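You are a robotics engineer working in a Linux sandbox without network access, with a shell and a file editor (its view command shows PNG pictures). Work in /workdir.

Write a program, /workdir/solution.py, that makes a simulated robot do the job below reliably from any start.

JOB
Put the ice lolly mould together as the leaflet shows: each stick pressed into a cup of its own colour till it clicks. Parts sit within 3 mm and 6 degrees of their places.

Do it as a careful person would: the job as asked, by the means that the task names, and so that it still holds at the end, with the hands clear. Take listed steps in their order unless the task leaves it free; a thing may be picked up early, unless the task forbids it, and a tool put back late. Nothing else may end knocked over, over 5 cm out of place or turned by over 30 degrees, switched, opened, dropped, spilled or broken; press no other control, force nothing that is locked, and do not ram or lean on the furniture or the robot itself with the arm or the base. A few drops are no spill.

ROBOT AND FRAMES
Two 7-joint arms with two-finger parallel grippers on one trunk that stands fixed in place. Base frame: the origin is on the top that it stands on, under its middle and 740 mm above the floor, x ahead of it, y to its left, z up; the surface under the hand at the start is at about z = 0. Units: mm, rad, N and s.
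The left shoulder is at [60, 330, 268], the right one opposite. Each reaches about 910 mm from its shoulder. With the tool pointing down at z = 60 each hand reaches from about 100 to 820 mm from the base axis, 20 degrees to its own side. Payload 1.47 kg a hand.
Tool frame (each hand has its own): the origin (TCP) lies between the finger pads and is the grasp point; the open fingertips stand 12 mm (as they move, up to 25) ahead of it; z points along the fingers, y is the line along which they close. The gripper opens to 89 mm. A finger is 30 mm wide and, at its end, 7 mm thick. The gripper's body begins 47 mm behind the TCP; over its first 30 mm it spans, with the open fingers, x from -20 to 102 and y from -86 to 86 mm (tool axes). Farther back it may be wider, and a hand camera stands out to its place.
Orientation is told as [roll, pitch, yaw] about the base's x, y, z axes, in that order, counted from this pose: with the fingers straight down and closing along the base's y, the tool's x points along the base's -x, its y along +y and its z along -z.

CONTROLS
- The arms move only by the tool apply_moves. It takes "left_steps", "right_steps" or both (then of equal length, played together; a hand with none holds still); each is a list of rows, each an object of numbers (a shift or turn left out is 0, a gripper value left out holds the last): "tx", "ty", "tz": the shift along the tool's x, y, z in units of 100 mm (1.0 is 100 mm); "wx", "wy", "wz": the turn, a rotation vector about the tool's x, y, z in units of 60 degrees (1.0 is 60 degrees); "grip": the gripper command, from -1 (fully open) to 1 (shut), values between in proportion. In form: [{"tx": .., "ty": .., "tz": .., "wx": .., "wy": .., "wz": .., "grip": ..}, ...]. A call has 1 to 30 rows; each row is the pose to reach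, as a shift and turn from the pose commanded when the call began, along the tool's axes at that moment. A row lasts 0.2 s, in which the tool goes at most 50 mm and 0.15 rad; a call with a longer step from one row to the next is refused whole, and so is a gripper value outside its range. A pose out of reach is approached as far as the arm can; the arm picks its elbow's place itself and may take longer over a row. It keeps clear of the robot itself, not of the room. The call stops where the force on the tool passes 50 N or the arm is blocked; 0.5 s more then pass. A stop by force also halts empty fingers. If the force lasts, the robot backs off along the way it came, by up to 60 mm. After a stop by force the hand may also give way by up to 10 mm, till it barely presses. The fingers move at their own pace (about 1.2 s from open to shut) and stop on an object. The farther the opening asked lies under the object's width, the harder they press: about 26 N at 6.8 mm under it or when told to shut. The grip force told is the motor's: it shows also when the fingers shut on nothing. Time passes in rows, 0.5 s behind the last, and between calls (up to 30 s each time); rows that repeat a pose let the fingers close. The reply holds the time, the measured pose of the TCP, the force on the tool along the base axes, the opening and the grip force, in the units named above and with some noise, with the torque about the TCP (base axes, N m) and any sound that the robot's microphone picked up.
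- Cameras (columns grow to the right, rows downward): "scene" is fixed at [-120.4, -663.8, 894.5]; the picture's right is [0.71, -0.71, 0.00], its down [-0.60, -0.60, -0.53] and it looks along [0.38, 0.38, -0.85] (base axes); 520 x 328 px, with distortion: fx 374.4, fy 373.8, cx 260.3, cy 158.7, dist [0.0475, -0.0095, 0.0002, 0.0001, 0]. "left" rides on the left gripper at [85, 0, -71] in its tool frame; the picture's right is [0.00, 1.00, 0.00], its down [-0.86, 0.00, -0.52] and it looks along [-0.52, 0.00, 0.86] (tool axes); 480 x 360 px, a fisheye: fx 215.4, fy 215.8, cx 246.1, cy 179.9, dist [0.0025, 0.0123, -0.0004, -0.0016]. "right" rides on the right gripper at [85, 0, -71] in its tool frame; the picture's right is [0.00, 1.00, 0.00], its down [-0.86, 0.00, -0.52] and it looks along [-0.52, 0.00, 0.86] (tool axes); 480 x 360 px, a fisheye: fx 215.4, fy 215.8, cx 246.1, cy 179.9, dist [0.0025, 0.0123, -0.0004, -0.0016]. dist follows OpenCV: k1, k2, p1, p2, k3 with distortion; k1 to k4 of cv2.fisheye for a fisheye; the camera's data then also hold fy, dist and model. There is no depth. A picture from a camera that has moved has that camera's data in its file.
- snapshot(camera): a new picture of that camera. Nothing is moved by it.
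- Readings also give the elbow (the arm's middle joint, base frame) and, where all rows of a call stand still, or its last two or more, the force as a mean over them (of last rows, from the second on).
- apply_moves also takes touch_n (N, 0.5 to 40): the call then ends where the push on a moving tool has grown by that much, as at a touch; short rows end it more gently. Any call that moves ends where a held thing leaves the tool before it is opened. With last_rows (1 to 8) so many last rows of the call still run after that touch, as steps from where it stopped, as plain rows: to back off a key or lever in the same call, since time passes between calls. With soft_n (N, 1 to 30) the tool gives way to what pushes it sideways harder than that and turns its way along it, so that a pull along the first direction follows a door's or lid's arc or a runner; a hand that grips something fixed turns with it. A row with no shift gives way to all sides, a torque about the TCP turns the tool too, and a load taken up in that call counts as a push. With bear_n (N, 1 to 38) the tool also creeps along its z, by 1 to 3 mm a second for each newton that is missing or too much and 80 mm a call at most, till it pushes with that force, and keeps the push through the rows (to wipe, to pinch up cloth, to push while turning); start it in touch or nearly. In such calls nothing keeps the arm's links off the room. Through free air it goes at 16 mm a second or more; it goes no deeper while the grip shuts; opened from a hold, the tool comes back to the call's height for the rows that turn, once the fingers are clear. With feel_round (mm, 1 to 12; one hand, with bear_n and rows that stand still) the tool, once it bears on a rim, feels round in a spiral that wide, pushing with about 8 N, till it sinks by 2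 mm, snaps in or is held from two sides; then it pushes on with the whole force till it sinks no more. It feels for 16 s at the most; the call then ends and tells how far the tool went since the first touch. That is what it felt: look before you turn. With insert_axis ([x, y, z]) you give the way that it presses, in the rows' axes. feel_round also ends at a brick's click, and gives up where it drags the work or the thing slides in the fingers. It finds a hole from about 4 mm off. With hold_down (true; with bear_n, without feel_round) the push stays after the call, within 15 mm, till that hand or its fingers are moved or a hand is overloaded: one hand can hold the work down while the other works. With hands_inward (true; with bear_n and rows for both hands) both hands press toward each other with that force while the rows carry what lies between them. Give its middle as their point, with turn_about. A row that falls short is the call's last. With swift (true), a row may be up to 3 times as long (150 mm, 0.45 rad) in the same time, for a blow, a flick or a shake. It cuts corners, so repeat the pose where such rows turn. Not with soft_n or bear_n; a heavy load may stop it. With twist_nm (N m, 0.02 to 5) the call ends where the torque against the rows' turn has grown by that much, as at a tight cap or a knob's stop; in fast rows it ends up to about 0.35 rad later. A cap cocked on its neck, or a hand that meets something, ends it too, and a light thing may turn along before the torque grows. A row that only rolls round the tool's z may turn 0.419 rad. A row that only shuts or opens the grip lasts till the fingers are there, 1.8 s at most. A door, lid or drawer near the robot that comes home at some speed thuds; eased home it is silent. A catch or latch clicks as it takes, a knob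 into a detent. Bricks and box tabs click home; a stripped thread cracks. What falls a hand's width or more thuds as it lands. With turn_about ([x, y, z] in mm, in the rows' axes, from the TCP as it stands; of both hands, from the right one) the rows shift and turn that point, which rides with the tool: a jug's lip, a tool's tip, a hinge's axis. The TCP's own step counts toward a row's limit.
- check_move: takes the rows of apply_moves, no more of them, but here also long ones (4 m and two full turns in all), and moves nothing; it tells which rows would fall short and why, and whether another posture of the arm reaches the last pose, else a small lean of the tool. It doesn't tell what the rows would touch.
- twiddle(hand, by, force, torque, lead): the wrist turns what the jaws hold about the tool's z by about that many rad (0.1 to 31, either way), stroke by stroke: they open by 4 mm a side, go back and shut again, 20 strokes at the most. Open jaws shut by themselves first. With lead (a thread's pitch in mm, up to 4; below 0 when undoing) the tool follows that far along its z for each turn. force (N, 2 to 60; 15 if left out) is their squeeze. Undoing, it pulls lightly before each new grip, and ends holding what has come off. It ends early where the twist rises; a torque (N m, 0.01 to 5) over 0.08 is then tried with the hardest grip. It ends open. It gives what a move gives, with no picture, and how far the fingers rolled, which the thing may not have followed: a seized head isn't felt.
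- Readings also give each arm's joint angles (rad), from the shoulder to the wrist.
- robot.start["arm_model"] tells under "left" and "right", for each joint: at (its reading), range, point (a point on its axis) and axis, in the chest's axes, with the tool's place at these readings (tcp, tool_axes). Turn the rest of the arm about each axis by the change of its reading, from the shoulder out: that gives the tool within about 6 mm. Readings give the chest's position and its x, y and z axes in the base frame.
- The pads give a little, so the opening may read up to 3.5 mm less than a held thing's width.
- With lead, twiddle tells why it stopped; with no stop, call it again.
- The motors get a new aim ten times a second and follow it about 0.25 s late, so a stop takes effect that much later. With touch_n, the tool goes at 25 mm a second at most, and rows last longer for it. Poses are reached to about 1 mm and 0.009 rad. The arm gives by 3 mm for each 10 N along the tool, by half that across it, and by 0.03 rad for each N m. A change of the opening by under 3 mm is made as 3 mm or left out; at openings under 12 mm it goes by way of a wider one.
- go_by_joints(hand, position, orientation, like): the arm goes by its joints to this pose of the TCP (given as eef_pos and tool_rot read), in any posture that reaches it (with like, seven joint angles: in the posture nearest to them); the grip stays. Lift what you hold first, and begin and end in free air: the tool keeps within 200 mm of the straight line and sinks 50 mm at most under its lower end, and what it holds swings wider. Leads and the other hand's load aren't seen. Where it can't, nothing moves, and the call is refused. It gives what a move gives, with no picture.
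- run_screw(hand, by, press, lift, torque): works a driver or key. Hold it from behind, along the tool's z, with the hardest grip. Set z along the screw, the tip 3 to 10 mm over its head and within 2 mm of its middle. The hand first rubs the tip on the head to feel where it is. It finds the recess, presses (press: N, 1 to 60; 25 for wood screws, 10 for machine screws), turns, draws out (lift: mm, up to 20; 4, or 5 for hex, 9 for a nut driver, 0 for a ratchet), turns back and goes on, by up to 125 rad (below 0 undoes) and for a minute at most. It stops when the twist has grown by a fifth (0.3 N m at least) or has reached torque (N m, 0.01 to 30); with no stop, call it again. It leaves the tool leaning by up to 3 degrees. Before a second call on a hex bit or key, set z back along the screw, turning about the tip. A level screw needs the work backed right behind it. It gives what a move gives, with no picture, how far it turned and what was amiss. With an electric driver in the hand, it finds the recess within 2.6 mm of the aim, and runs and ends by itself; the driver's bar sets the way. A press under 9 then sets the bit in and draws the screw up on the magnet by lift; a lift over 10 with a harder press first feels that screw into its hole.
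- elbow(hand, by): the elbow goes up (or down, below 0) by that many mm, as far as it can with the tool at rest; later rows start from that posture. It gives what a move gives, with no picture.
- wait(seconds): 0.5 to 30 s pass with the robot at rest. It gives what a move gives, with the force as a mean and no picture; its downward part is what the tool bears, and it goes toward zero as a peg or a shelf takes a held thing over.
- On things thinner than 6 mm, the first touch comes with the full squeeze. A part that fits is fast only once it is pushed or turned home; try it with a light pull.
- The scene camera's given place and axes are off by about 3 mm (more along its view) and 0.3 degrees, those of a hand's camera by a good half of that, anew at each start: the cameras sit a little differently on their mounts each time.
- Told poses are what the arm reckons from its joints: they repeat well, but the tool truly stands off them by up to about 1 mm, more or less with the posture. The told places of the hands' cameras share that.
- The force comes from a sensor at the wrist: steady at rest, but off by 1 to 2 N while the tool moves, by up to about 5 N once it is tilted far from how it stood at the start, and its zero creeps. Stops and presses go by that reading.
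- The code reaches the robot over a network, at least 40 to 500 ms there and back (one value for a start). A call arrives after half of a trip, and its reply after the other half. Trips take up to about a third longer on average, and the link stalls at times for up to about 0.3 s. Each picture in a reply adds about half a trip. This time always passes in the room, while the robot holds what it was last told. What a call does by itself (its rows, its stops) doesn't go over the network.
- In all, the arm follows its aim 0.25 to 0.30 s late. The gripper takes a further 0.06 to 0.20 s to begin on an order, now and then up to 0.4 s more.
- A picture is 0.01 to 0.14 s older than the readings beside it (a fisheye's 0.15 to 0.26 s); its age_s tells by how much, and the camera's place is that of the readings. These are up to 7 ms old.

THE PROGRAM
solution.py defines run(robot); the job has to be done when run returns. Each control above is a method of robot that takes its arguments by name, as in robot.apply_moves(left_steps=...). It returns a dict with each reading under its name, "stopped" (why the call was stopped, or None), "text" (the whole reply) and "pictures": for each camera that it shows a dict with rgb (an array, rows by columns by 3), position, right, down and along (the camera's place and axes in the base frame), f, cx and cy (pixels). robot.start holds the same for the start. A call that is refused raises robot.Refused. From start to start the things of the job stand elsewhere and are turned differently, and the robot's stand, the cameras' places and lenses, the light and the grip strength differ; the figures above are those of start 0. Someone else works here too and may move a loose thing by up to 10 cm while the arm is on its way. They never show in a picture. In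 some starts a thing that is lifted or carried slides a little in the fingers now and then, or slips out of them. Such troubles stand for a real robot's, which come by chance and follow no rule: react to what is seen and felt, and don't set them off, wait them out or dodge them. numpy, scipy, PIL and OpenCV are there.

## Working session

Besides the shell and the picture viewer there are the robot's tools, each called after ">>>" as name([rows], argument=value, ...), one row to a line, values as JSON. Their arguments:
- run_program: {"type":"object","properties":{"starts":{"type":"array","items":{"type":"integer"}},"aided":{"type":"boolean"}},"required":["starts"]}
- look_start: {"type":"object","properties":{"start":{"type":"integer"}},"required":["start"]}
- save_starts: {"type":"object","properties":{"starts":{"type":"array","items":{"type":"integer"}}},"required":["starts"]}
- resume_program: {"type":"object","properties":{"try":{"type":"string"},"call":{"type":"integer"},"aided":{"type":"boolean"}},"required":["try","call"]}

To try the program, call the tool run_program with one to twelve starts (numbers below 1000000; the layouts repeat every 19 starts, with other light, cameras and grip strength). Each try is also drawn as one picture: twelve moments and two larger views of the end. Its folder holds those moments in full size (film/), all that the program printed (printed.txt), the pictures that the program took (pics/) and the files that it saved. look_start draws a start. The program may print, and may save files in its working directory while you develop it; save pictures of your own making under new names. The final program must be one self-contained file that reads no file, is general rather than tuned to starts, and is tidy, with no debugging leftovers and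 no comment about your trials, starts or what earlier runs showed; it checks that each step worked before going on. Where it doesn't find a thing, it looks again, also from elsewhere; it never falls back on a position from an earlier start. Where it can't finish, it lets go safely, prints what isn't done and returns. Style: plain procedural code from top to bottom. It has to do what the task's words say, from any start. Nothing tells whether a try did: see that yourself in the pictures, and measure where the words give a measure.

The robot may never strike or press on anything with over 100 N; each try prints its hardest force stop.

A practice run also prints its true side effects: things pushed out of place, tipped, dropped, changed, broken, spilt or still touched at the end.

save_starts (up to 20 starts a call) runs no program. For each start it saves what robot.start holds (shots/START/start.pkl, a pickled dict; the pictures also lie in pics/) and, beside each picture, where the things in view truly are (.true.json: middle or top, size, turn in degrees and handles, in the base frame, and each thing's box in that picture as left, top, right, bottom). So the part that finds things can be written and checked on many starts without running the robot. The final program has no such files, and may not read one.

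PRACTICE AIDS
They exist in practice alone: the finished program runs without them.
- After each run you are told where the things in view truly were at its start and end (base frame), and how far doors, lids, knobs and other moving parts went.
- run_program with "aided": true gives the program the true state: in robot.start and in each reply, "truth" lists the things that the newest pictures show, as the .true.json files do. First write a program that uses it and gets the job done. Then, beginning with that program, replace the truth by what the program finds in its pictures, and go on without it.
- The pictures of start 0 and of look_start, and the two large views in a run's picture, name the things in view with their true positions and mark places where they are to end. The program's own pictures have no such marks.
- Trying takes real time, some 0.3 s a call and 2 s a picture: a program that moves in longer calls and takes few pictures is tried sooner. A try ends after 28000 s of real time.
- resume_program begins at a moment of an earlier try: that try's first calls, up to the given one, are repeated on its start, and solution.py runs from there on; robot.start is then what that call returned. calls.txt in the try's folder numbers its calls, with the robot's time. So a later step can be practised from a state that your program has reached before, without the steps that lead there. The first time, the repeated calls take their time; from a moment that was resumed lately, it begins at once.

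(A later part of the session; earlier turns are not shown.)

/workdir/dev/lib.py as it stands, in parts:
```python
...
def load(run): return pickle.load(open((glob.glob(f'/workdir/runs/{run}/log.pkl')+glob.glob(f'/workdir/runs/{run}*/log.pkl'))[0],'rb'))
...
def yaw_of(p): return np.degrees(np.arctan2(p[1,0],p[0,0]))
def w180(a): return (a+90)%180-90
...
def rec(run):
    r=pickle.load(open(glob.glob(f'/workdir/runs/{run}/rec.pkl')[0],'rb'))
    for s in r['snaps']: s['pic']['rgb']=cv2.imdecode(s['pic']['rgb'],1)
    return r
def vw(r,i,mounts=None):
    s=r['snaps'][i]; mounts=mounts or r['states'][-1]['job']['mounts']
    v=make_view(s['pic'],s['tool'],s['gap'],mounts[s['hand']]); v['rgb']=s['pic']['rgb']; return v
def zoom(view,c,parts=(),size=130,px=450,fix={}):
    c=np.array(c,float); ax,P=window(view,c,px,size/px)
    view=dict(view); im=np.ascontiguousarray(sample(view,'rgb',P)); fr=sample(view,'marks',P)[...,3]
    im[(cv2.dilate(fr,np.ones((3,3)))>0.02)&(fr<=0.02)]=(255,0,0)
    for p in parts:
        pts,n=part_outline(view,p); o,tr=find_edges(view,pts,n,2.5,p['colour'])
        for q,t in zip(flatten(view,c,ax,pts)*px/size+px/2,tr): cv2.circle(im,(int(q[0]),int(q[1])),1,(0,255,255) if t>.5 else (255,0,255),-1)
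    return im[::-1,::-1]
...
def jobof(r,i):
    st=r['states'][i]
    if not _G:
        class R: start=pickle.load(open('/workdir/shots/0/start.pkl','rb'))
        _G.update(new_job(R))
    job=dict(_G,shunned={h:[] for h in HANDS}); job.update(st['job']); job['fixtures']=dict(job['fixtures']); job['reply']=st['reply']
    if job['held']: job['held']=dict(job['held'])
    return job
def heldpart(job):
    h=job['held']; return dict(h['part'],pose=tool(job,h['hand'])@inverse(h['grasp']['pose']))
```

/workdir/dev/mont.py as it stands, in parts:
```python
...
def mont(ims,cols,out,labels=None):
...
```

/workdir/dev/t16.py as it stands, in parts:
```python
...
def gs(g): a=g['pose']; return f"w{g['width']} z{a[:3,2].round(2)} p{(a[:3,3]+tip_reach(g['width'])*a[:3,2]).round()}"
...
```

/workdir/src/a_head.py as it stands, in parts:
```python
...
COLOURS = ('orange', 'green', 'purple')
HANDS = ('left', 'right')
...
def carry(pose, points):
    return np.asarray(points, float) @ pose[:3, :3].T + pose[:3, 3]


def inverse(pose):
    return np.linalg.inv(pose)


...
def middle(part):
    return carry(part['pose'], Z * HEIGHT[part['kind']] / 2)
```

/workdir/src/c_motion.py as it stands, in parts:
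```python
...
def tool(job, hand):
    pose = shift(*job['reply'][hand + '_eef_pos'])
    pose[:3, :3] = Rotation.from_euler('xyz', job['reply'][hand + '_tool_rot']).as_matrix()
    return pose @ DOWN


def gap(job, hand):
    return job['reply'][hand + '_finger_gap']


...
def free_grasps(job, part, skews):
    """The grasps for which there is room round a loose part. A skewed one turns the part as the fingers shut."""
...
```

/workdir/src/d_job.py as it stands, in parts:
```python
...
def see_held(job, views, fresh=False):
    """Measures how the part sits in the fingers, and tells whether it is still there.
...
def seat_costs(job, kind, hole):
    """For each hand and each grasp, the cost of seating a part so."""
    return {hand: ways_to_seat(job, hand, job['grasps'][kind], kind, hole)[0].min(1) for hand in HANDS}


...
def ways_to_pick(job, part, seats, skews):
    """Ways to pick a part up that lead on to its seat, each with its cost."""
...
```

```bash
cd /workdir; grep -h "left the tool" -B3 runs/01[0-2]*/log.txt runs/008*/log.txt | cut -c1-210 | sed 's/  */ /g'; ls runs/012_start7 | head; grep -n "left the tool" runs/012_start7/calls.txt | head
```

```text
 607.4 c362 see_held -> right gr-stick[257.0, -447.0, 117.0] t111 y101 sup0.17 sc12 ERR[-1.8, 4.1, 2.2] dt2 dy-29 w48 z[0.0, -0.97, 0.26] tip[0.0, -8.7, 53.8] gap 45.3 P73 S50
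 607.4 c362 hand_over w8 z[0.0, 0.0, -1.0] tip[0.0, 0.0, 57.0] S51
 619.9 c369 see_held -> right gr-stick[300.0, 46.0, 217.0] t52 y180 sup0.35 sc24 ERR[-4.6, -2.5, -0.2] dt-6 dy-19 w48 z[0.0, -0.97, 0.26] tip[0.0, -8.7, 53.8] gap 45.3 P75 S52
 627.2 c375 stop: stopped in row 3 (left hand): the held thing left the tool; the comman [([301.0, 111.9, 267.6], [-1.3, 1.0, -0.3])]
--
 632.7 c373 pick_up right cost 22.7 w9 z[-0.0, -1.0, 0.0] tip[6.0, 5.0, 48.5] spare 22 skew 26
 640.7 c378 stop: stopped in row 10 (right hand): the force on the tool changed by as mu [([279.5, -524.1, 50.7], [-0.2, 0.1, 0.7])]
 646.6 c380 close_on -> True gap 2.8 off [0.5, 2.1, -2.3]
 646.6 c381 stop: stopped in row 5 (right hand): the held thing left the tool; the comma [([280.4, -523.9, 106.2], [0.2, 0.2, 0.0])]
--
 813.6 c481 see_held -> right or-stick[299.0, 60.0, 233.0] t79 y178 sup0.80 sc34 ERR[0.3, 0.2, -0.3] dt-1 dy-2 w11 z[0.03, -0.44, 0.9] tip[0.3, -9.4, 25.9] gap 10.8 P95 S66
 819.8 c485 close_on -> True gap 8.0 off [-0.6, -0.1, 1.0]
 826.9 c490 see_held -> left or-stick[298.0, 59.0, 232.0] t78 y178 sup0.84 sc34 ERR[-0.5, -0.7, 0.4] dt-1 dy-2 w8 z[0.0, 0.0, -1.0] tip[0.0, 0.0, 57.0] gap 8.0 P96 S67
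 826.9 c492 stop: stopped in row 5 (left hand): the held thing left the tool; the comman thud [([294.7, 14.4, 238.3], [0.6, 0.1, 0.0])]
--
 106.7 c64 close_on -> True gap 24.1 off [0.1, 0.2, -0.6]
 109.6 c67 see_held -> right gr-cup[234.0, 114.0, 136.0] t1 y94 sup0.93 sc49 ERR[0.2, 1.3, 0.9] dt1 dy0 w24 z[-0.0, -0.01, -1.0] tip[0.0, 0.2, 61.4] gap 24.1 P15 S3
 114.8 c70 see_held -> right gr-cup[190.0, -203.0, 112.0] t1 y-3 sup0.72 sc41 ERR[4.5, 20.3, 30.6] dt-46 dy0 w24 z[-0.02, -0.0, -1.0] tip[-1.4, -0.1, 66.9] gap 24.1 P16 S4
 114.8 c71 stop: stopped in row 1 (right hand): the held thing left the tool; the comma [([188.0, -202.1, 165.9], [-0.3, -0.2, -0.5])]
--
 240.2 c151 see_held -> right pu-cup[314.0, 119.0, 252.0] t1 y94 sup0.91 sc44 ERR[0.2, -0.0, 0.4] dt0 dy0 w24 z[-0.01, -0.01, -1.0] tip[-0.3, 0.1, 60.3] gap 24.1 P31 S16
 240.2 c151 seat_held -> OUT OF REACH
 240.2 c151 hand_over w41 z[0.0, 1.0, -0.0] tip[0.0, 8.0, 31.0] S17
 240.2 c153 stop: stopped in row 7 (right hand): the held thing left the tool; the comma thud [([307.0, 80.6, 276.9], [0.1, 0.1, -0.1])]
--
 311.0 c209 see_held -> right or-cup[208.0, 35.0, 253.0] t1 y76 sup0.96 sc48 ERR[0.1, 0.4, -0.6] dt1 dy-0 w24 z[0.0, -0.0, -1.0] tip[-0.1, 0.0, 59.8] gap 24.1 P44 S24
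 311.0 c209 seat_held -> OUT OF REACH
 311.0 c209 hand_over w41 z[0.0, 1.0, -0.0] tip[0.0, 8.0, 31.0] S25
 311.0 c211 stop: stopped in row 4 (right hand): the held thing left the tool; the comma thud [([220.8, 34.4, 292.3], [-0.4, -0.4, -0.1])]
calls.txt
film
film.png
log.txt
pics
printed.txt
rec.pkl
solution.py
```

```bash
cd /workdir/dev; cat mont.py; cat > t19.py <<'E'
from t16 import *
r=rec('012_start7')
ims=[]
for i in (100,101,102,66):
    s=r['snaps'][i]; ims.append(cv2.resize(s['pic']['rgb'][20:260,100:400],None,fx=2,fy=2,interpolation=cv2.INTER_CUBIC))
    print(i,[(t['name'],t['centre'],t.get('tilt'),t.get('yaw')) for t in s['truth'] if ('green' in t['name'] or i==66 and 'orange lolly cup' in t['name']) and 'centre' in t and t['centre'][1]>-330 and t['centre'][0]<260])
mont(ims,2)
E
python t19.py; grep -n "" ../runs/012_start7/calls.txt | sed -n 456,466p | cut -c1-200
```

```text
import sys,pickle,numpy as np,cv2
def mont(ims,cols,out,labels=None):
    h=max(i.shape[0] for i in ims); w=max(i.shape[1] for i in ims)
    rows=(len(ims)+cols-1)//cols
    W=np.zeros((rows*h,cols*w,3),np.uint8)
    for k,i in enumerate(ims):
        i=np.ascontiguousarray(i)
        if labels is not None: cv2.putText(i,str(labels[k]),(3,14),cv2.FONT_HERSHEY_SIMPLEX,0.5,(255,0,0),1,cv2.LINE_AA)
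        W[(k//cols)*h:(k//cols)*h+i.shape[0],(k%cols)*w:(k%cols)*w+i.shape[1]]=i
    cv2.imwrite(out,W[...,::-1])
100 [('green lolly cup', [184.0, -251.0, 73.0], 79, -179.0), ('green lolly stick', [185.0, -226.0, 139.0], 0, 3.0)]
101 [('green lolly cup', [180.0, -240.0, 46.0], 0, -176.0), ('green lolly stick', [184.0, -227.0, 136.0], 4, 4.0)]
102 [('green lolly cup', [180.0, -240.0, 46.0], 0, -176.0), ('green lolly stick', [183.0, -240.0, 140.0], 4, -176.0)]
66 [('orange lolly cup', [252.0, -286.0, 118.0], 4, -178.0), ('green lolly cup', [184.0, -251.0, 73.0], 79, -180.0), ('orange lolly cup', [249.0, -224.0, 46.0], 0, -178.0)]
456:456 705.4 s apply_moves
457:457 705.6 s snapshot
458:458 706.4 s check_move
459:459 711.4 s apply_moves
460:460 713.6 s apply_moves
461:461 714.0 s snapshot
462:462 715.0 s apply_moves
463:463 717.2 s apply_moves
464:464 720.6 s apply_moves
465:465 722.4 s apply_moves
466:466 723.9 s apply_movesTraceback (most recent call last):
  File "/workdir/dev/t19.py", line 7, in <module>
    mont(ims,2)
    ~~~~^^^^^^^
TypeError: mont() missing 1 required positional argument: 'out'
```

```bash
cd /workdir; grep -n "" runs/012_start10/log.txt | sed -n '/ 5[89][0-9]\.[0-9] c/,$p' | cut -c1-220 | sed 's/  */ /g' | grep -v check: | head -30; echo; grep -n "PUT DOWN" -B12 -A6 runs/012_start16/log.txt | cut -c1-220 | sed 's/  */ /g'; echo;  grep -n "press_stick -> False" -B6 -A6 runs/012_start2/log.txt | cut -c1-220 | sed 's/  */ /g'
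```

```text
115: 588.0 c352 look_closely -> right [258.0, -450.0, 25.0] views 2 P71 loose 1 gr-stick[258.0, -449.0, 26.0] t112 y126 sup0.81 sc1571 ERR[0.1, -0.2, 0.1] dt1 dy-1 S49
116: 588.0 c352 pick_up right cost 11.6 w48 z[0.0, -0.97, 0.26] tip[0.0, -8.7, 53.8] spare 22 skew 26
117: 604.5 c359 close_on -> True gap 46.7 off [0.4, 1.0, -0.6]
118: 607.4 c362 see_held -> right gr-stick[257.0, -447.0, 117.0] t111 y101 sup0.17 sc12 ERR[-1.8, 4.1, 2.2] dt2 dy-29 w48 z[0.0, -0.97, 0.26] tip[0.0, -8.7, 53.8] gap 45.3 P73 S50
119: 607.4 c362 hand_over w8 z[0.0, 0.0, -1.0] tip[0.0, 0.0, 57.0] S51
120: 619.9 c369 see_held -> right gr-stick[300.0, 46.0, 217.0] t52 y180 sup0.35 sc24 ERR[-4.6, -2.5, -0.2] dt-6 dy-19 w48 z[0.0, -0.97, 0.26] tip[0.0, -8.7, 53.8] gap 45.3 P75 S52
121: 627.2 c375 stop: stopped in row 3 (left hand): the held thing left the tool; the comman [([301.0, 111.9, 267.6], [-1.3, 1.0, -0.3])]
122: 628.3 c375 close_on -> False gap 29.7 off [0.2, -0.6, -44.3]
123: 629.6 c376 hand_over -> FAILED
124: 629.6 c376 hand_over w8 z[0.0, 0.0, -1.0] tip[0.0, 0.0, 57.0] S53
125: 641.2 c385 see_held -> right gr-stick[300.0, 46.0, 216.0] t53 y-180 sup0.36 sc25 ERR[-5.0, -2.9, 0.2] dt-6 dy-21 w48 z[0.0, -0.97, 0.26] tip[0.0, -8.7, 53.8] gap 44.4 P77 S54
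126: 642.9 c388 stop: stopped in row 10 (left hand): the force on the tool changed by as muc [([300.5, 79.1, 241.1], [0.1, -2.4, -1.4])]
127: 648.4 c390 close_on -> True gap 9.2 off [0.3, -1.0, -3.6]
128: 655.5 c395 see_held -> left gr-stick[305.0, 48.0, 217.0] t57 y-157 sup0.84 sc33 ERR[-0.5, 1.7, 1.1] dt-1 dy-1 w8 z[0.47, 0.0, -0.88] tip[-3.4, -0.0, 58.9] gap 8.1 P78 S55
129: 661.9 c398 see_held -> left gr-stick[328.0, -193.0, 136.0] t1 y180 sup0.91 sc43 ERR[0.6, -0.1, 1.1] dt0 dy1 w8 z[0.49, 0.0, -0.87] tip[-4.5, 0.3, 60.5] gap 8.1 P79 S56
130: 666.3 c401 sound: None snap [([344.8, -194.0, 114.9], [1.1, 2.3, 10.7])]
131: 669.2 c401 press_stick -> True off [0.9, -0.8, -0.2] F [1.1, 2.3, 10.7] rack [266.0, -159.3] y-1.2 ERR[-1.0, 0.7] -0.2
132: 673.5 c404 fill -> seated
133: 683.2 c412 check_seats -> 12 P81 S57
134: 687.9 c414 END cpu 98 real 1229 done 12

110- 509.6 c324 go_by_joints ['right'] [237.0, -362.0, 300.0] like [0.1, -0.9, 0.2, 3.1, -0.5, 1.3, 2.1] q [-0.2, -1.1, 0.5, 2.6, -0.2, 1.6, 1.7]
111- 522.4 c330 close_on -> True gap 8.0 off [0.2, 0.5, 0.9]
112- 525.1 c333 see_held -> right pu-stick[231.0, -447.0, 117.0] t68 y91 sup0.76 sc51 ERR[-0.3, -0.3, -0.7] dt-0 dy1 w8 z[0.49, 0.01, -0.87] tip[2.1, -0.2, 67.3] gap 8.0 P63 S42
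113- 532.3 c336 see_held -> right pu-stick[202.0, -237.0, 137.0] t0 y166 sup0.87 sc51 ERR[-0.9, 0.4, -0.1] dt-1 dy0 w8 z[0.49, 0.01, -0.87] tip[2.1, -0.2, 67.3] gap 8.0 P64 S43
114- 535.7 c339 sound: None snap [([212.0, -239.7, 121.9], [-1.8, -1.6, 14.0])]
115- 538.5 c339 press_stick -> True off [1.0, 0.0, 0.0] F [-1.8, -1.6, 14.0] rack [269.0, -221.5] y-13.6 ERR[-1.0, 0.5] 0.4
116- 542.9 c342 fill -> seated
117- 542.9 c342 fill stick 4 orange S44
118- 550.9 c348 look_closely -> right [299.0, -548.0, 24.0] views 2 P66 loose 2 or-stick[297.0, -547.0, 28.0] t125 y137 sup0.88 sc1270 ERR[0.1, 0.4, 2.2] dt1 dy-0 S45
119- 550.9 c348 pick_up right cost 18.9 w9 z[-0.0, -1.0, 0.0] tip[-6.0, 5.0, 48.5] spare 22 skew 0
120- 559.3 c354 close_on -> True gap 7.2 off [-0.4, 1.7, 0.1]
121- 561.9 c357 see_held -> right or-stick[295.0, -550.0, 116.0] t124 y139 sup0.80 sc58 ERR[0.3, 1.3, -0.2] dt3 dy2 w9 z[0.06, -1.0, -0.02] tip[-6.1, 8.2, 49.3] gap 3.2 P68 S46
122: 561.9 c357 put_down PUT DOWN
123- 561.9 c358 check: right hand would fall short: row 8, 9, 10 (row 8: the arm would meet the robot's body; short by 42.0 mm and 0.192 rad; another posture of the arm reaches the last pose)
124- 574.2 c362 stop: stopped in row 14 (right hand): the force on the tool changed by as mu [([199.7, 0.8, 56.5], [-0.1, -0.6, 0.2])]
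125- 582.4 c365 put_down -> [200. 0. 0.]
126- 582.4 c365 fill -> DROPPED
127- 582.4 c365 survey 1
128- 603.5 c387 check_seats -> 10 P74 S47

97- 528.7 c316 look_closely -> right [341.0, -443.0, 54.0] views 2 P62 loose 4 pu-stick[341.0, -443.0, 53.0] t3 y1 sup0.94 sc1171 ERR[-0.1, -1.0, -0.5] dt0 dy-0 S43
98- 528.7 c316 pick_up right cost 2.2 w8 z[0.0, 0.0, -1.0] tip[0.0, 0.0, 57.0] spare 22 skew 0
99- 541.2 c322 close_on -> True gap 8.0 off [-0.9, 0.5, 0.0]
100- 544.1 c325 see_held -> right pu-stick[340.0, -443.0, 143.0] t4 y1 sup0.91 sc33 ERR[-0.5, -0.1, -1.0] dt-0 dy0 w8 z[-0.0, -0.01, -1.0] tip[-0.3, 0.0, 57.8] gap 8.0 P64 S44
101- 547.6 c328 see_held -> right pu-stick[231.0, -226.0, 136.0] t5 y8 sup0.92 sc19 ERR[-1.1, -0.1, -0.1] dt4 dy-0 w8 z[0.09, -0.01, -1.0] tip[-1.3, 0.1, 59.0] gap 8.0 P65 S45
102- 551.1 c331 stop: stopped in row 11 (right hand): the force on the tool changed by as mu [([227.8, -226.4, 118.7], [-0.5, -0.1, 1.0])]
103: 559.8 c334 press_stick -> False off [0.7, 0.9, 16.1] F [-0.1, 0.1, -0.3] rack [287.8, -186.6] y-172.2 ERR[-0.2, -0.6] -0.2
104- 561.4 c336 see_held -> right pu-stick[231.0, -226.0, 138.0] t0 y8 sup0.81 sc18 ERR[-1.3, -0.3, -0.5] dt-5 dy0 w8 z[0.09, -0.01, -1.0] tip[-1.3, 0.1, 59.0] gap 8.0 P66 S46
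105- 565.3 c339 stop: stopped in row 11 (right hand): the force on the tool changed by as mu [([227.9, -226.2, 117.7], [-0.1, 0.3, 1.1])]
106- 568.7 c340 sound: None snap [([229.3, -225.8, 115.4], [-1.4, -2.3, 26.0])]
107- 570.7 c340 press_stick -> True off [1.8, 0.7, -1.3] F [-1.4, -2.3, 26.0] rack [288.0, -186.2] y-172.2 ERR[-1.0, -0.2] -0.2
108- 576.0 c343 fill -> seated
109- 576.0 c343 fill stick 3 purple S47
```

```bash
cd /workdir/dev; cat > t20.py <<'E'
from t16 import *
for run in ('008_start1','008_start2','012_start2','012_start7','012_start10','012_start16'):
    r=rec(run); last=None
    for i,st in enumerate(r['states']):
        j=jobof(r,i); P=st['snaps']-1
        if j['held'] and r['snaps'][P]['calls']==st['calls']:
            h=heldpart(j); T=r['snaps'][P]['truth']; hand=j['held']['hand']; t=tool(j,hand)
            ts=[q for q in T if q['name']==f"{COLOURS[h['colour']]} lolly {h['kind']}"]
            if not ts: continue
            q=min(ts,key=lambda q:np.linalg.norm(middle(h)-q['centre']))
            rel=carry(inverse(t),q['centre']); key=(hand,h['kind'],h['colour'],len(j['done']))
            tilt=np.degrees(np.arccos(np.clip(h['pose'][2,2],-1,1)))
            if last and last[0]==key and (np.linalg.norm(rel-last[1])>2.5):
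                print(run,'S%d'%i,key,'w',j['held']['grasp']['width'],'moved',(rel-last[1]).round(1),'gravity',(-t[2,:3]).round(2),'tilt err %.0f'%(tilt-q['tilt']),'gap',gap(j,hand))
            last=(key,rel)
E
python t20.py
```

```text
008_start2 S11 ('left', 'cup', 2, 2) w 24 moved [ 0.3 -0.7  5.7] gravity [ 0.   -0.02  1.  ] tilt err -1 gap 24.0
008_start2 S16 ('left', 'cup', 2, 3) w 24 moved [-0.3  0.1  6.4] gravity [0.03 0.   1.  ] tilt err -1 gap 24.0
008_start2 S38 ('left', 'stick', 1, 6) w 8 moved [ 1.6 -0.1  2.7] gravity [ 0.44 -0.04  0.9 ] tilt err -24 gap 8.0
012_start2 S4 ('left', 'cup', 1, 0) w 24 moved [0.7 0.2 4. ] gravity [ 0.02 -0.    1.  ] tilt err -1 gap 24.0
012_start2 S8 ('left', 'cup', 0, 1) w 24 moved [ 0.1 -1.2  6.9] gravity [-0.01 -0.01  1.  ] tilt err -1 gap 24.0
012_start2 S21 ('right', 'cup', 0, 4) w 41 moved [-2.9 -0.8  0.4] gravity [ 0.91 -0.01  0.41] tilt err 2 gap 41.6
012_start2 S68 ('left', 'stick', 0, 11) w 8 moved [ -14.8 -167.1   92.8] gravity [ 0.03 -0.79  0.61] tilt err -59 gap 0.0
012_start7 S4 ('right', 'cup', 1, 0) w 24 moved [-0.1 20.3 35.5] gravity [ 0.   -0.01  1.  ] tilt err -47 gap 24.1
012_start7 S18 ('right', 'cup', 2, 3) w 24 moved [ 44.2  16.2 228. ] gravity [-0.18  0.33  0.93] tilt err -59 gap 0.0
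012_start7 S26 ('right', 'cup', 0, 3) w 24 moved [-181.5  213.1  176.4] gravity [0.04 0.16 0.99] tilt err 9 gap 0.0
```

```bash
cd /workdir/dev; sed -i 's/def mont(ims,cols,out,labels=None)/def mont(ims,cols,out="..\/v\/m.png",labels=None)/' mont.py; cat > t21.py <<'E'
from t16 import *
r=rec('012_start7')
j=jobof(r,33)
print('shunned',{h:[(p[:3,3].round(),pen) for p,pen in v] for h,v in j['shunned'].items()})
seats=seat_costs(j,'cup',3)
for h in HANDS:
    o=np.argsort(seats[h])[:6]; print(h,[(gs(j['grasps']['cup'][i]),seats[h][i].round(1)) for i in o])
p=[q for q in j['loose'] if q['colour']==2 and q['kind']=='cup']; print([middle(q).round() for q in p])
c=j['clutter']; print(len(c), c.min(0), c.max(0), np.linalg.norm((c-middle(p[0]))[:,:2],axis=1).min())
f=free_grasps(j,p[0],[0]); print(len(f),[(gs(w['grasp']),round(w['cost'],1)) for w in f[:5]])
print(ways_to_pick(j,p[0],seats,[0])[:1])
for i in (84,90): print(r['states'][i]['reply']['right_joint angles'],r['states'][i]['reply']['right_elbow'],r['states'][i]['reply']['right_tool_rot'])
mont([r['snaps'][i]['pic']['rgb'] for i in (57,58)],2)
E
python t21.py
```

```text
shunned {'left': [], 'right': [(array([ 189., -290.,   93.]), 30), (array([300.,  35., 249.]), 3), (array([ 251., -288.,   93.]), 30), (array([ 251., -288.,   93.]), 30), (array([300.,  36., 249.]), 3)]}
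left [('w24 z[ 0.97  0.   -0.26] p[ 2.  0. 71.]', np.float64(inf)), ('w24 z[ 0.97  0.   -0.26] p[ 2.  0. 71.]', np.float64(inf)), ('w24 z[ 0.87  0.   -0.5 ] p[ 3.  0. 70.]', np.float64(inf)), ('w24 z[ 0.87  0.   -0.5 ] p[ 3.  0. 70.]', np.float64(inf)), ('w24 z[ 0.71  0.   -0.71] p[ 7.  0. 66.]', np.float64(inf)), ('w24 z[ 0.71  0.   -0.71] p[ 7.  0. 66.]', np.float64(inf))]
right [('w24 z[ 0.97  0.   -0.26] p[ 2.  0. 71.]', np.float64(inf)), ('w24 z[ 0.97  0.   -0.26] p[ 2.  0. 71.]', np.float64(inf)), ('w24 z[ 0.87  0.   -0.5 ] p[ 3.  0. 70.]', np.float64(inf)), ('w24 z[ 0.87  0.   -0.5 ] p[ 3.  0. 70.]', np.float64(inf)), ('w24 z[ 0.71  0.   -0.71] p[ 7.  0. 66.]', np.float64(inf)), ('w24 z[ 0.71  0.   -0.71] p[ 7.  0. 66.]', np.float64(inf))]
[array([303., 200.,  22.])]
1508 [410. 120.  20.] [590. 390. 105.] 108.77133082679907
34 [('w23 z[1. 0. 0.] p[10.  0. 31.]', np.float64(1.0)), ('w23 z[1. 0. 0.] p[10.  0. 31.]', np.float64(1.0)), ('w24 z[ 0.97  0.   -0.26] p[ 2.  0. 71.]', np.float64(1.2)), ('w24 z[ 0.97  0.   -0.26] p[ 2.  0. 71.]', np.float64(1.2)), ('w23 z[1. 0. 0.] p[ 5.  0. 31.]', np.float64(1.2))]
[]
[-0.225, 0.695, -0.993, 1.161, -2.581, -1.559, 0.99] [254.0, -419.9, 475.1] [-0.004, -0.004, -2.091]
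[-0.632, -0.038, -0.093, 1.904, 0.002, 1.278, -0.202] [90.1, -358.1, 563.0] [-0.005, 0.0, 2.618]
```

View /workdir/v/m.png

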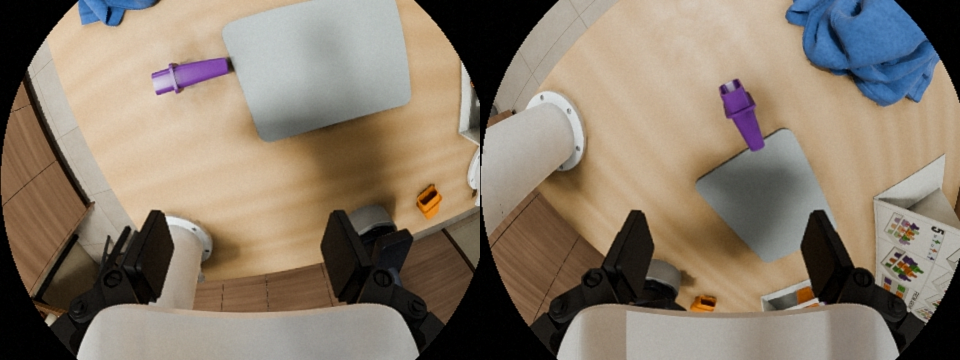

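```bash
cd /workdir/dev; cat > t21.py <<'E'
from t16 import *
r=rec('012_start7')
j=jobof(r,33)
print([(q['kind'],q['colour'],middle(q).round(),round(q['support'],2)) for q in j['loose']], j['done'])
j['loose']=[q for q in j['loose'] if not (q['kind']=='cup' and middle(q)[2]>55)]
j['shunned']={h:[] for h in HANDS}
seats=seat_costs(j,'cup',3)
for h in HANDS:
    o=np.argsort(seats[h])[:10]; print(h,[(gs(j['grasps']['cup'][i]),seats[h][i].round(1)) for i in o if np.isfinite(seats[h][i])])
E
python t21.py; cd ..; python - <<'E'
import json,glob
for s in range(19):
    T=json.load(open(glob.glob(f'shots/{s}/pics/*scene*.true.json')[0]))
    T=T if isinstance(T,list) else T.get('things',T)
    print(s,[(t['name'][:11],t.get('centre',t.get('top'))[:2],t.get('yaw')) for t in T if not t['name'].endswith(('cup','stick'))])
E
```

```text
[('cup', 0, array([  12., -148.,   12.]), np.float64(0.87)), ('stick', 1, array([ 200., -551.,   23.]), np.float64(0.62)), ('stick', 2, array([ 252., -463.,   52.]), np.float64(0.78)), ('stick', 0, array([ 365., -566.,   20.]), np.float64(0.65)), ('stick', 1, array([ 342., -403.,   52.]), np.float64(0.78)), ('stick', 2, array([ 332., -474.,   52.]), np.float64(0.77)), ('cup', 1, array([ 185., -250.,   74.]), np.float64(0.64)), ('stick', 0, array([ 262., -391.,   53.]), np.float64(0.75)), ('cup', 2, array([303., 200.,  22.]), np.float64(0.89))] [('cup', 0), ('cup', 1), ('cup', 2), ('cup', 5)]
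left [('w24 z[-0.26  0.   -0.97] p[ 6.  0. 63.]', np.float64(11.7)), ('w24 z[ 0.26  0.   -0.97] p[-6.  0. 63.]', np.float64(11.7)), ('w24 z[ 0.5   0.   -0.87] p[ 0.  0. 65.]', np.float64(13.3)), ('w24 z[-0.5   0.   -0.87] p[ 0.  0. 65.]', np.float64(13.3)), ('w24 z[ 0.5   0.   -0.87] p[ 0.  0. 65.]', np.float64(13.3)), ('w24 z[-0.5   0.   -0.87] p[ 0.  0. 65.]', np.float64(13.3)), ('w24 z[-0.5   0.   -0.87] p[-5.  0. 68.]', np.float64(13.6)), ('w24 z[ 0.5   0.   -0.87] p[ 5.  0. 68.]', np.float64(13.6)), ('w24 z[-0.5   0.   -0.87] p[-5.  0. 68.]', np.float64(13.7)), ('w24 z[ 0.5   0.   -0.87] p[ 5.  0. 68.]', np.float64(13.7))]
right [('w24 z[ 0.  0. -1.] p[-6.  0. 65.]', np.float64(3.9)), ('w24 z[ 0.  0. -1.] p[ 6.  0. 65.]', np.float64(3.9)), ('w24 z[ 0.  0. -1.] p[-6.  0. 61.]', np.float64(4.0)), ('w24 z[ 0.  0. -1.] p[ 6.  0. 61.]', np.float64(4.0)), ('w24 z[-0.26  0.   -0.97] p[ 6.  0. 63.]', np.float64(4.1)), ('w24 z[ 0.26  0.   -0.97] p[-6.  0. 63.]', np.float64(4.1)), ('w24 z[-0.26  0.   -0.97] p[ 0.  0. 65.]', np.float64(4.2)), ('w24 z[ 0.26  0.   -0.97] p[ 0.  0. 65.]', np.float64(4.2)), ('w24 z[-0.26  0.   -0.97] p[-6.  0. 67.]', np.float64(4.2)), ('w24 z[ 0.26  0.   -0.97] p[ 6.  0. 67.]', np.float64(4.2))]
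0 [('lolly rack', [268.0, -145.0], -84.0), ('lolly mould', [533.0, -168.0], -91.0), ('lolly stick', [282.0, -405.0], -90.0), ('lolly cup b', [290.0, 110.0], -91.0)]
1 [('lolly rack', [266.0, -192.0], -18.0), ('lolly stick', [289.0, -455.0], -95.0), ('lolly cup b', [278.0, 43.0], -93.0), ('lolly mould', [539.0, -153.0], -92.0)]
2 [('lolly rack', [292.0, -184.0], 9.0), ('lolly cup b', [282.0, 45.0], -90.0), ('lolly mould', [546.0, -163.0], -88.0)]
3 [('lolly rack', [253.0, -203.0], -177.0), ('lolly mould', [538.0, -156.0], -89.0), ('lolly cup b', [288.0, 36.0], -84.0), ('blue school', [500.0, 224.0], None)]
4 [('lolly rack', [295.0, -194.0], -138.0), ('lolly mould', [560.0, -263.0], -88.0), ('lolly cup b', [282.0, 45.0], -90.0), ('lolly stick', [273.0, -464.0], -87.0)]
5 [('lolly rack', [317.0, -186.0], -11.0), ('lolly mould', [555.0, -153.0], -90.0), ('lolly cup b', [282.0, 45.0], -90.0), ('dial', [800.0, -240.0], None)]
6 [('lolly rack', [252.0, -216.0], 81.0), ('lolly mould', [559.0, -138.0], -85.0), ('lolly cup b', [282.0, 45.0], -90.0), ('blue school', [500.0, 224.0], None)]
7 [('lolly rack', [248.0, -238.0], -3.0), ('lolly mould', [535.0, -242.0], -90.0), ('lolly stick', [292.0, -468.0], -98.0), ('lolly cup b', [279.0, 44.0], -85.0)]
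8 [('lolly rack', [264.0, -177.0], 1.0), ('lolly mould', [541.0, -136.0], -93.0), ('lolly cup b', [282.0, 45.0], -90.0), ('lolly stick', [285.0, -456.0], -88.0)]
9 [('lolly rack', [292.0, -140.0], 170.0), ('lolly mould', [552.0, -115.0], -84.0), ('lolly cup b', [290.0, 95.0], -94.0), ('lolly stick', [282.0, -405.0], -90.0)]
10 [('lolly rack', [267.0, -161.0], 179.0), ('lolly mould', [521.0, -158.0], -94.0), ('lolly stick', [267.0, -355.0], -90.0), ('lolly cup b', [273.0, 119.0], -99.0)]
11 [('lolly rack', [251.0, -216.0], -81.0), ('lolly mould', [558.0, -146.0], -86.0), ('blue school', [500.0, 224.0], None), ('lolly cup b', [282.0, 45.0], -90.0)]
12 [('lolly rack', [268.0, -258.0], 173.0), ('lolly mould', [542.0, -217.0], -85.0), ('lolly cup b', [272.0, 28.0], -85.0), ('lolly stick', [282.0, -455.0], -90.0)]
13 [('lolly rack', [282.0, -205.0], -90.0), ('lolly mould', [555.0, -188.0], -88.0), ('lolly cup b', [292.0, 45.0], -86.0), ('blue school', [500.0, 224.0], None)]
14 [('lolly rack', [247.0, -213.0], 41.0), ('lolly mould', [500.0, -262.0], -89.0), ('lolly cup b', [282.0, 45.0], -90.0), ('blue school', [500.0, 224.0], None)]
15 [('lolly rack', [287.0, -219.0], 22.0), ('lolly cup b', [282.0, 45.0], -90.0), ('lolly mould', [539.0, -247.0], -85.0), ('blue school', [500.0, 224.0], None)]
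16 [('lolly rack', [269.0, -226.0], 167.0), ('lolly mould', [499.0, -245.0], -90.0), ('lolly cup b', [233.0, 51.0], -96.0), ('blue school', [450.0, 224.0], None)]
17 [('lolly rack', [298.0, -196.0], 102.0), ('lolly mould', [555.0, -265.0], -90.0), ('blue school', [500.0, 224.0], None), ('lolly cup b', [282.0, 45.0], -90.0)]
18 [('lolly rack', [329.0, -197.0], -93.0), ('lolly mould', [523.0, -207.0], -90.0), ('lolly cup b', [282.0, 45.0], -90.0), ('blue school', [500.0, 224.0], None)]
```

```bash
cd /workdir; ls runs/010_start2 runs/011_start2; head -c 3500 runs/010_start2/printed.txt; echo ------; head -c 4500 runs/011_start2/printed.txt
```

```text
runs/010_start2:
calls.txt
film
film.png
pics
printed.txt
solution.py

runs/011_start2:
calls.txt
film
film.png
pics
printed.txt
solution.py
hover 570.2 [292.1, -219.3, 182.6] [   0.6    0.8 -174. ] [0.3, 0.1, 0.4] None  | 
p1 572.3 [291.4, -219.6, 148.1] [   0.6    0.8 -174.1] [0.3, 0.1, 0.6] None  | 
p2 576.1 [291.8, -220.9, 123.9] [   0.7    1.3 -173.9] [-1.0, 4.4, 16.1] None  | 
p3 579.3 [290.7, -221.4, 123.1] [   0.2    3.3 -174.2] [-2.1, 2.5, 31.0] None  | 
time: 579.3
left_eef_pos: [290.7, -221.4, 123.1]
left_tool_rot: [0.004, 0.058, -3.04]
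left_ft_force: [-2.1, 2.5, 31.0]
left_mean force: [-1.87, 3.41, 28.02]
left_ft_torque: [0.09, -0.12, -0.11]
left_finger_gap: 8.0
left_gripper_force: 28.4
left_joint angles: [0.597, 0.656, 0.756, 1.627, -0.565, 1.06
p4 596.3 [289.6, -227.4, 123.3] [  -0.7    3.1 -173.6] [3.2, 1.4, 9.1] None  | 
time: 596.3
left_eef_pos: [289.6, -227.4, 123.3]
left_tool_rot: [-0.012, 0.054, -3.03]
left_ft_force: [3.2, 1.4, 9.1]
left_mean force: [0.19, 0.35, 8.7]
left_ft_torque: [-0.06, -0.19, 0.02]
left_finger_gap: 8.0
left_gripper_force: 27.9
left_joint angles: [0.648, 0.672, 0.717, 1.578, -0.543, 1.091, 1.628]
left_elbow: [208.9, 174.0, 473.0]
right_eef_pos: [230.4, -639.5, 280.0]
right_tool_rot: [0.0, 
open 598.1 [289.4, -227.2, 123.2] [  -0.7    3.1 -173.7] [0.3, 0.4, 0.0] None  | 
up 599.6 [286.3, -226.4, 177.8] [  -1.3    2.4 -174.1] [0.4, 0.2, -0.3] None  | 
[('lolly rack', [283.0, -195.0, 30.0], 0), ('orange lolly cup', [281.0, -164.0, 46.0], 0), ('orange lolly cup', [283.0, -228.0, 46.0], 0), ('orange lolly stick', [288.0, -227.0, 79.0], 9), ('orange lolly stick', [282.0, -542.0, 26.0], 111)]
------
(0, 5.5) p2 [287.7, -215.3, 124.3] [0.7, 2.9, 10.1] [0.05, 0.21, -0.05] None 
   p3 [287.7, -215.5, 124.3] [0.1, 2.3, 9.7] [0.04, 0.23, -0.03] None 
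   r [-23.7  -2.2]
   p3 [288.2, -217.2, 124.0] [-1.2, 7.7, 28.1] [0.38, 0.35, -0.07] None 
   r [-10.6   4.7]
   stick [287.0, -217.0, 81.0] 0 cup [287.0, -221.0, 45.0]
(0, -5.5) p2 [287.8, -226.1, 121.8] [-0.1, 1.3, 7.5] [0.08, -0.05, 0.0] None 
   p3 [287.4, -226.3, 118.1] [0.0, -0.9, 4.5] [-0.01, 0.1, 0.01] snap 
   r [-24.7   9.7]
   stick [287.0, -227.0, 76.0] 0 cup [287.0, -227.0, 46.0]
```

```bash
cd /workdir/dev; cat > t22.py <<'E'
# replay of all see_held calls, chained, against truth
from t16 import *
import os,re
def cases(run):
    r=rec(run); out=[]
    lines=[l for l in open(f'/workdir/runs/{run}/log.txt')]
    prev=''
    for l in lines:
        m=re.search(r'see_held -> (left|right).* P(\d+) S(\d+)',l)
        if m:
            P,S=int(m[2]),int(m[3]); j=jobof(r,S)
            two=P>0 and r['snaps'][P-1]['calls']==r['snaps'][P]['calls']-1 and r['snaps'][P-1]['hand']!=r['snaps'][P]['hand']
            out.append(dict(run=run,S=S,job={k:v for k,v in j.items() if k not in('robot','grasps')},views=[{k:v for k,v in vw(r,p).items() if k!='clutter'} for p in ([P-1,P] if two else [P])],truth=r['snaps'][P]['truth'],new='close_on -> True' in prev,passed='close_on -> True' in prev and hand_last is not None and hand_last!=m[1] and inho))
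            hand_last=m[1]
        if 'pick_up' in l: inho=False; hand_last=None
        if 'hand_over w' in l: inho=True
        if 'see_held' in l or 'close_on' in l: prev=l
    return out
def run_cases(C,fn,verbose=True):
    errs=[]; g=None
    for c in C:
        j=dict(c['job']); j['held']=dict(j['held'])
        if not c['new'] and g is not None: j['held']['grasp']=g
        ts=[q for q in c['truth'] if q['name']==f"{COLOURS[j['held']['part']['colour']]} lolly {j['held']['part']['kind']}"]
        try: fn(j,c)
        except Exception as e:
            if type(e).__name__!='Dropped': raise
        if not j['held'] or not ts: g=None; continue
        g=j['held']['grasp']; h=heldpart(j)
        q=min(ts,key=lambda q:np.linalg.norm(middle(h)-q['centre']))
        tilt=np.degrees(np.arccos(np.clip(h['pose'][2,2],-1,1))); e=middle(h)-q['centre']; dy=w180(yaw_of(h['pose'])-q['yaw'])
        hover=np.linalg.norm((middle(h)-j['fixtures']['rack'][:3,3])[:2])<90 and middle(h)[2]<150 and tilt<20
        errs.append((hover,len(c['views']),np.hypot(*e[:2]),abs(e[2]),abs(tilt-q['tilt']),abs(dy)))
        if verbose and (np.linalg.norm(e)>3 or abs(tilt-q['tilt'])>3.5 or (abs(dy)>4 and q['tilt']<70)): print(c['run'],'S%d'%c['S'],h['kind'],gs(g),'hover' if hover else 'new' if c['new'] else len(c['views']),e.round(1),'tilt %.0f true %d dy %.0f'%(tilt,q['tilt'],dy))
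    E=np.array(errs)
    for name,m in (('hover',E[:,0]==1),('two',E[:,1]==2),('other',(E[:,0]==0)&(E[:,1]==1))):
        print(name,m.sum(),'median',np.median(E[m,2:],0).round(2),'90%',np.percentile(E[m,2:],90,axis=0).round(2))
RUNS=('008_start1','012_start2','012_start7','012_start10','012_start16')
if __name__=='__main__':
    C=[c for run in RUNS for c in cases(run)]; print(len(C))
    run_cases(C,lambda j,c: see_held(j,c['views'],fresh=(c['new'] and not c['passed']) or len(c['views'])==2))
E
time python t22.py
```

```text
182
008_start1 S21 cup w23 z[ 1.  -0.  -0.1] p[ 7.  0. 29.] 2 [-0.8  1.3 -0.1] tilt 19 true 25 dy 0
008_start1 S27 cup w23 z[ 0.99  0.   -0.1 ] p[ 7.  0. 29.] 2 [-1.4  1.   0.4] tilt 19 true 24 dy 0
008_start1 S34 cup w24 z[-0.  0. -1.] p[-0. -0. 58.] new [-0.2 -2.2  2.6] tilt 1 true 1 dy -0
008_start1 S44 cup w24 z[ 0.7  -0.   -0.72] p[ 2. -0. 68.] new [ 2.4 -1.8  0.1] tilt 79 true 82 dy -1
008_start1 S45 cup w24 z[ 0.7  -0.   -0.72] p[ 2. -0. 68.] hover [-0.2 -2.2  2. ] tilt 0 true 4 dy -2
008_start1 S46 cup w24 z[ 0.7  -0.   -0.72] p[ 2. -0. 68.] hover [ 0.5 -1.6  1.9] tilt 1 true 5 dy -1
008_start1 S47 cup w24 z[ 0.7  -0.01 -0.72] p[-0. -0. 69.] hover [ 2.4 -1.2  3.2] tilt 1 true 8 dy 0
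008_start1 S48 cup w24 z[ 0.7  -0.01 -0.72] p[-0. -0. 69.] hover [ 1.8 -1.   3.4] tilt 1 true 7 dy 0
008_start1 S53 stick w8 z[-0.21  0.   -0.98] p[-5. -0. 61.] new [-0.3 -0.2 -2.7] tilt 4 true 0 dy -1
008_start1 S54 stick w8 z[-0.21  0.   -0.98] p[-5. -0. 61.] hover [-0.1  0.1 -2.7] tilt 1 true 5 dy -1
012_start2 S45 stick w8 z[ 0.09 -0.01 -1.  ] p[-1.  0. 59.] hover [-1.1 -0.1 -0.1] tilt 5 true 1 dy -0
012_start2 S46 stick w8 z[ 0.09 -0.01 -1.  ] p[-1.  0. 59.] hover [-1.3 -0.3 -0.5] tilt 0 true 5 dy 0
012_start7 S4 cup w24 z[-0.02 -0.   -1.  ] p[-1. -0. 67.] hover [ 4.5 20.3 30.6] tilt 1 true 47 dy 0
012_start7 S36 cup w41 z[ 0.01 -0.97  0.23] p[-0. -3. 34.] new [-1.6 -0.6 -3.1] tilt 96 true 82 dy -1
012_start7 S38 cup w41 z[-0.03 -1.    0.09] p[-0. -7. 33.] 2 [ 1.4 -0.7 -1.4] tilt 29 true 24 dy 3
012_start7 S39 cup w24 z[ 0.26  0.   -0.97] p[ 0.  0. 65.] new [ 1.7 -1.2 -0.2] tilt 29 true 25 dy 1
012_start7 S41 cup w24 z[ 0.25 -0.01 -0.97] p[ 1.  1. 64.] hover [ 0.3 -1.9 -0.7] tilt 0 true 5 dy -1
012_start7 S42 cup w24 z[ 0.25 -0.01 -0.97] p[ 1.  1. 64.] hover [ 1.  -1.2 -0.7] tilt 0 true 4 dy -0
012_start7 S43 cup w24 z[ 0.25 -0.01 -0.97] p[ 1.  1. 64.] hover [ 0.4 -2.  -1.4] tilt 0 true 4 dy -1
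012_start7 S49 cup w41 z[ 0.   -0.99 -0.16] p[-0. -6. 30.] new [0.2 0.1 0.9] tilt 86 true 82 dy -0
012_start7 S68 stick w8 z[ 0.01  0.   -1.  ] p[-0.  0. 58.] hover [ 2.3  0.5 -2.9] tilt 0 true 4 dy -1
012_start7 S69 stick w8 z[ 0.01  0.   -1.  ] p[-0.  0. 58.] hover [-2.9 -0.2 -3. ] tilt 0 true 4 dy -0
012_start7 S98 stick w8 z[-0.07 -0.01 -1.  ] p[ 1.  0. 58.] hover [-0.9 -0.6  0.1] tilt 5 true 0 dy -0
012_start10 S50 stick w48 z[ 0.   -0.97  0.26] p[ 0. -9. 54.] new [-1.8  4.1  2.2] tilt 111 true 109 dy -29
012_start10 S52 stick w48 z[ 0.   -0.97  0.26] p[ 0. -9. 54.] 2 [-4.6 -2.5 -0.2] tilt 52 true 58 dy -19
012_start10 S54 stick w48 z[ 0.   -0.97  0.26] p[ 0. -9. 54.] 2 [-5.  -2.9  0.2] tilt 53 true 59 dy -21
012_start16 S19 cup w41 z[ 0.   -0.99 -0.15] p[ 0. -7. 31.] new [-0.3  0.3 -1.1] tilt 91 true 83 dy 0
012_start16 S53 stick w8 z[ 0.06  0.01 -1.  ] p[-2.  0. 58.] new [-1.4 -3.1 -2.4] tilt 64 true 65 dy 1
012_start16 S54 stick w8 z[ 0.06  0.01 -1.  ] p[-2.  0. 58.] hover [ 0.9 -1.8 -3.2] tilt 0 true 2 dy 1
hover 66 median [0.99 0.68 0.81 0.41] 90% [2.05 2.61 4.1  1.22]
two 24 median [1.02 0.39 0.67 0.62] 90% [1.9  0.97 5.4  2.58]
other 92 median [0.82 0.75 0.59 0.37] 90% [1.76 1.88 2.18 1.08]
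real	0m8.953s
user	0m8.138s
sys	0m0.961s
```

```bash
cd /workdir/dev; cat > t23.py <<'E'
from t22 import *
C=[c for run in RUNS for c in cases(run)]
pickle.dump(C,open('/tmp/C.pkl','wb'))
want=[('008_start1',21),('012_start7',36),('012_start7',38),('012_start7',41),('012_start2',45),('008_start1',45)]
ims=[]
def fn(j,c):
    see_held(j,c['views'],fresh=(c['new'] and not c['passed']) or len(c['views'])==2)
    if (c['run'],c['S']) in want:
        h=heldpart(j)
        for v in c['views']: ims.append(zoom(v,middle(h),[h],size=110,px=330))
run_cases(C,fn,False)
mont(ims,4)
E
python t23.py
```

```text
hover 66 median [0.99 0.68 0.81 0.41] 90% [2.05 2.61 4.1  1.22]
two 24 median [1.02 0.39 0.67 0.62] 90% [1.9  0.97 5.4  2.58]
other 92 median [0.82 0.75 0.59 0.37] 90% [1.76 1.88 2.18 1.08]
```

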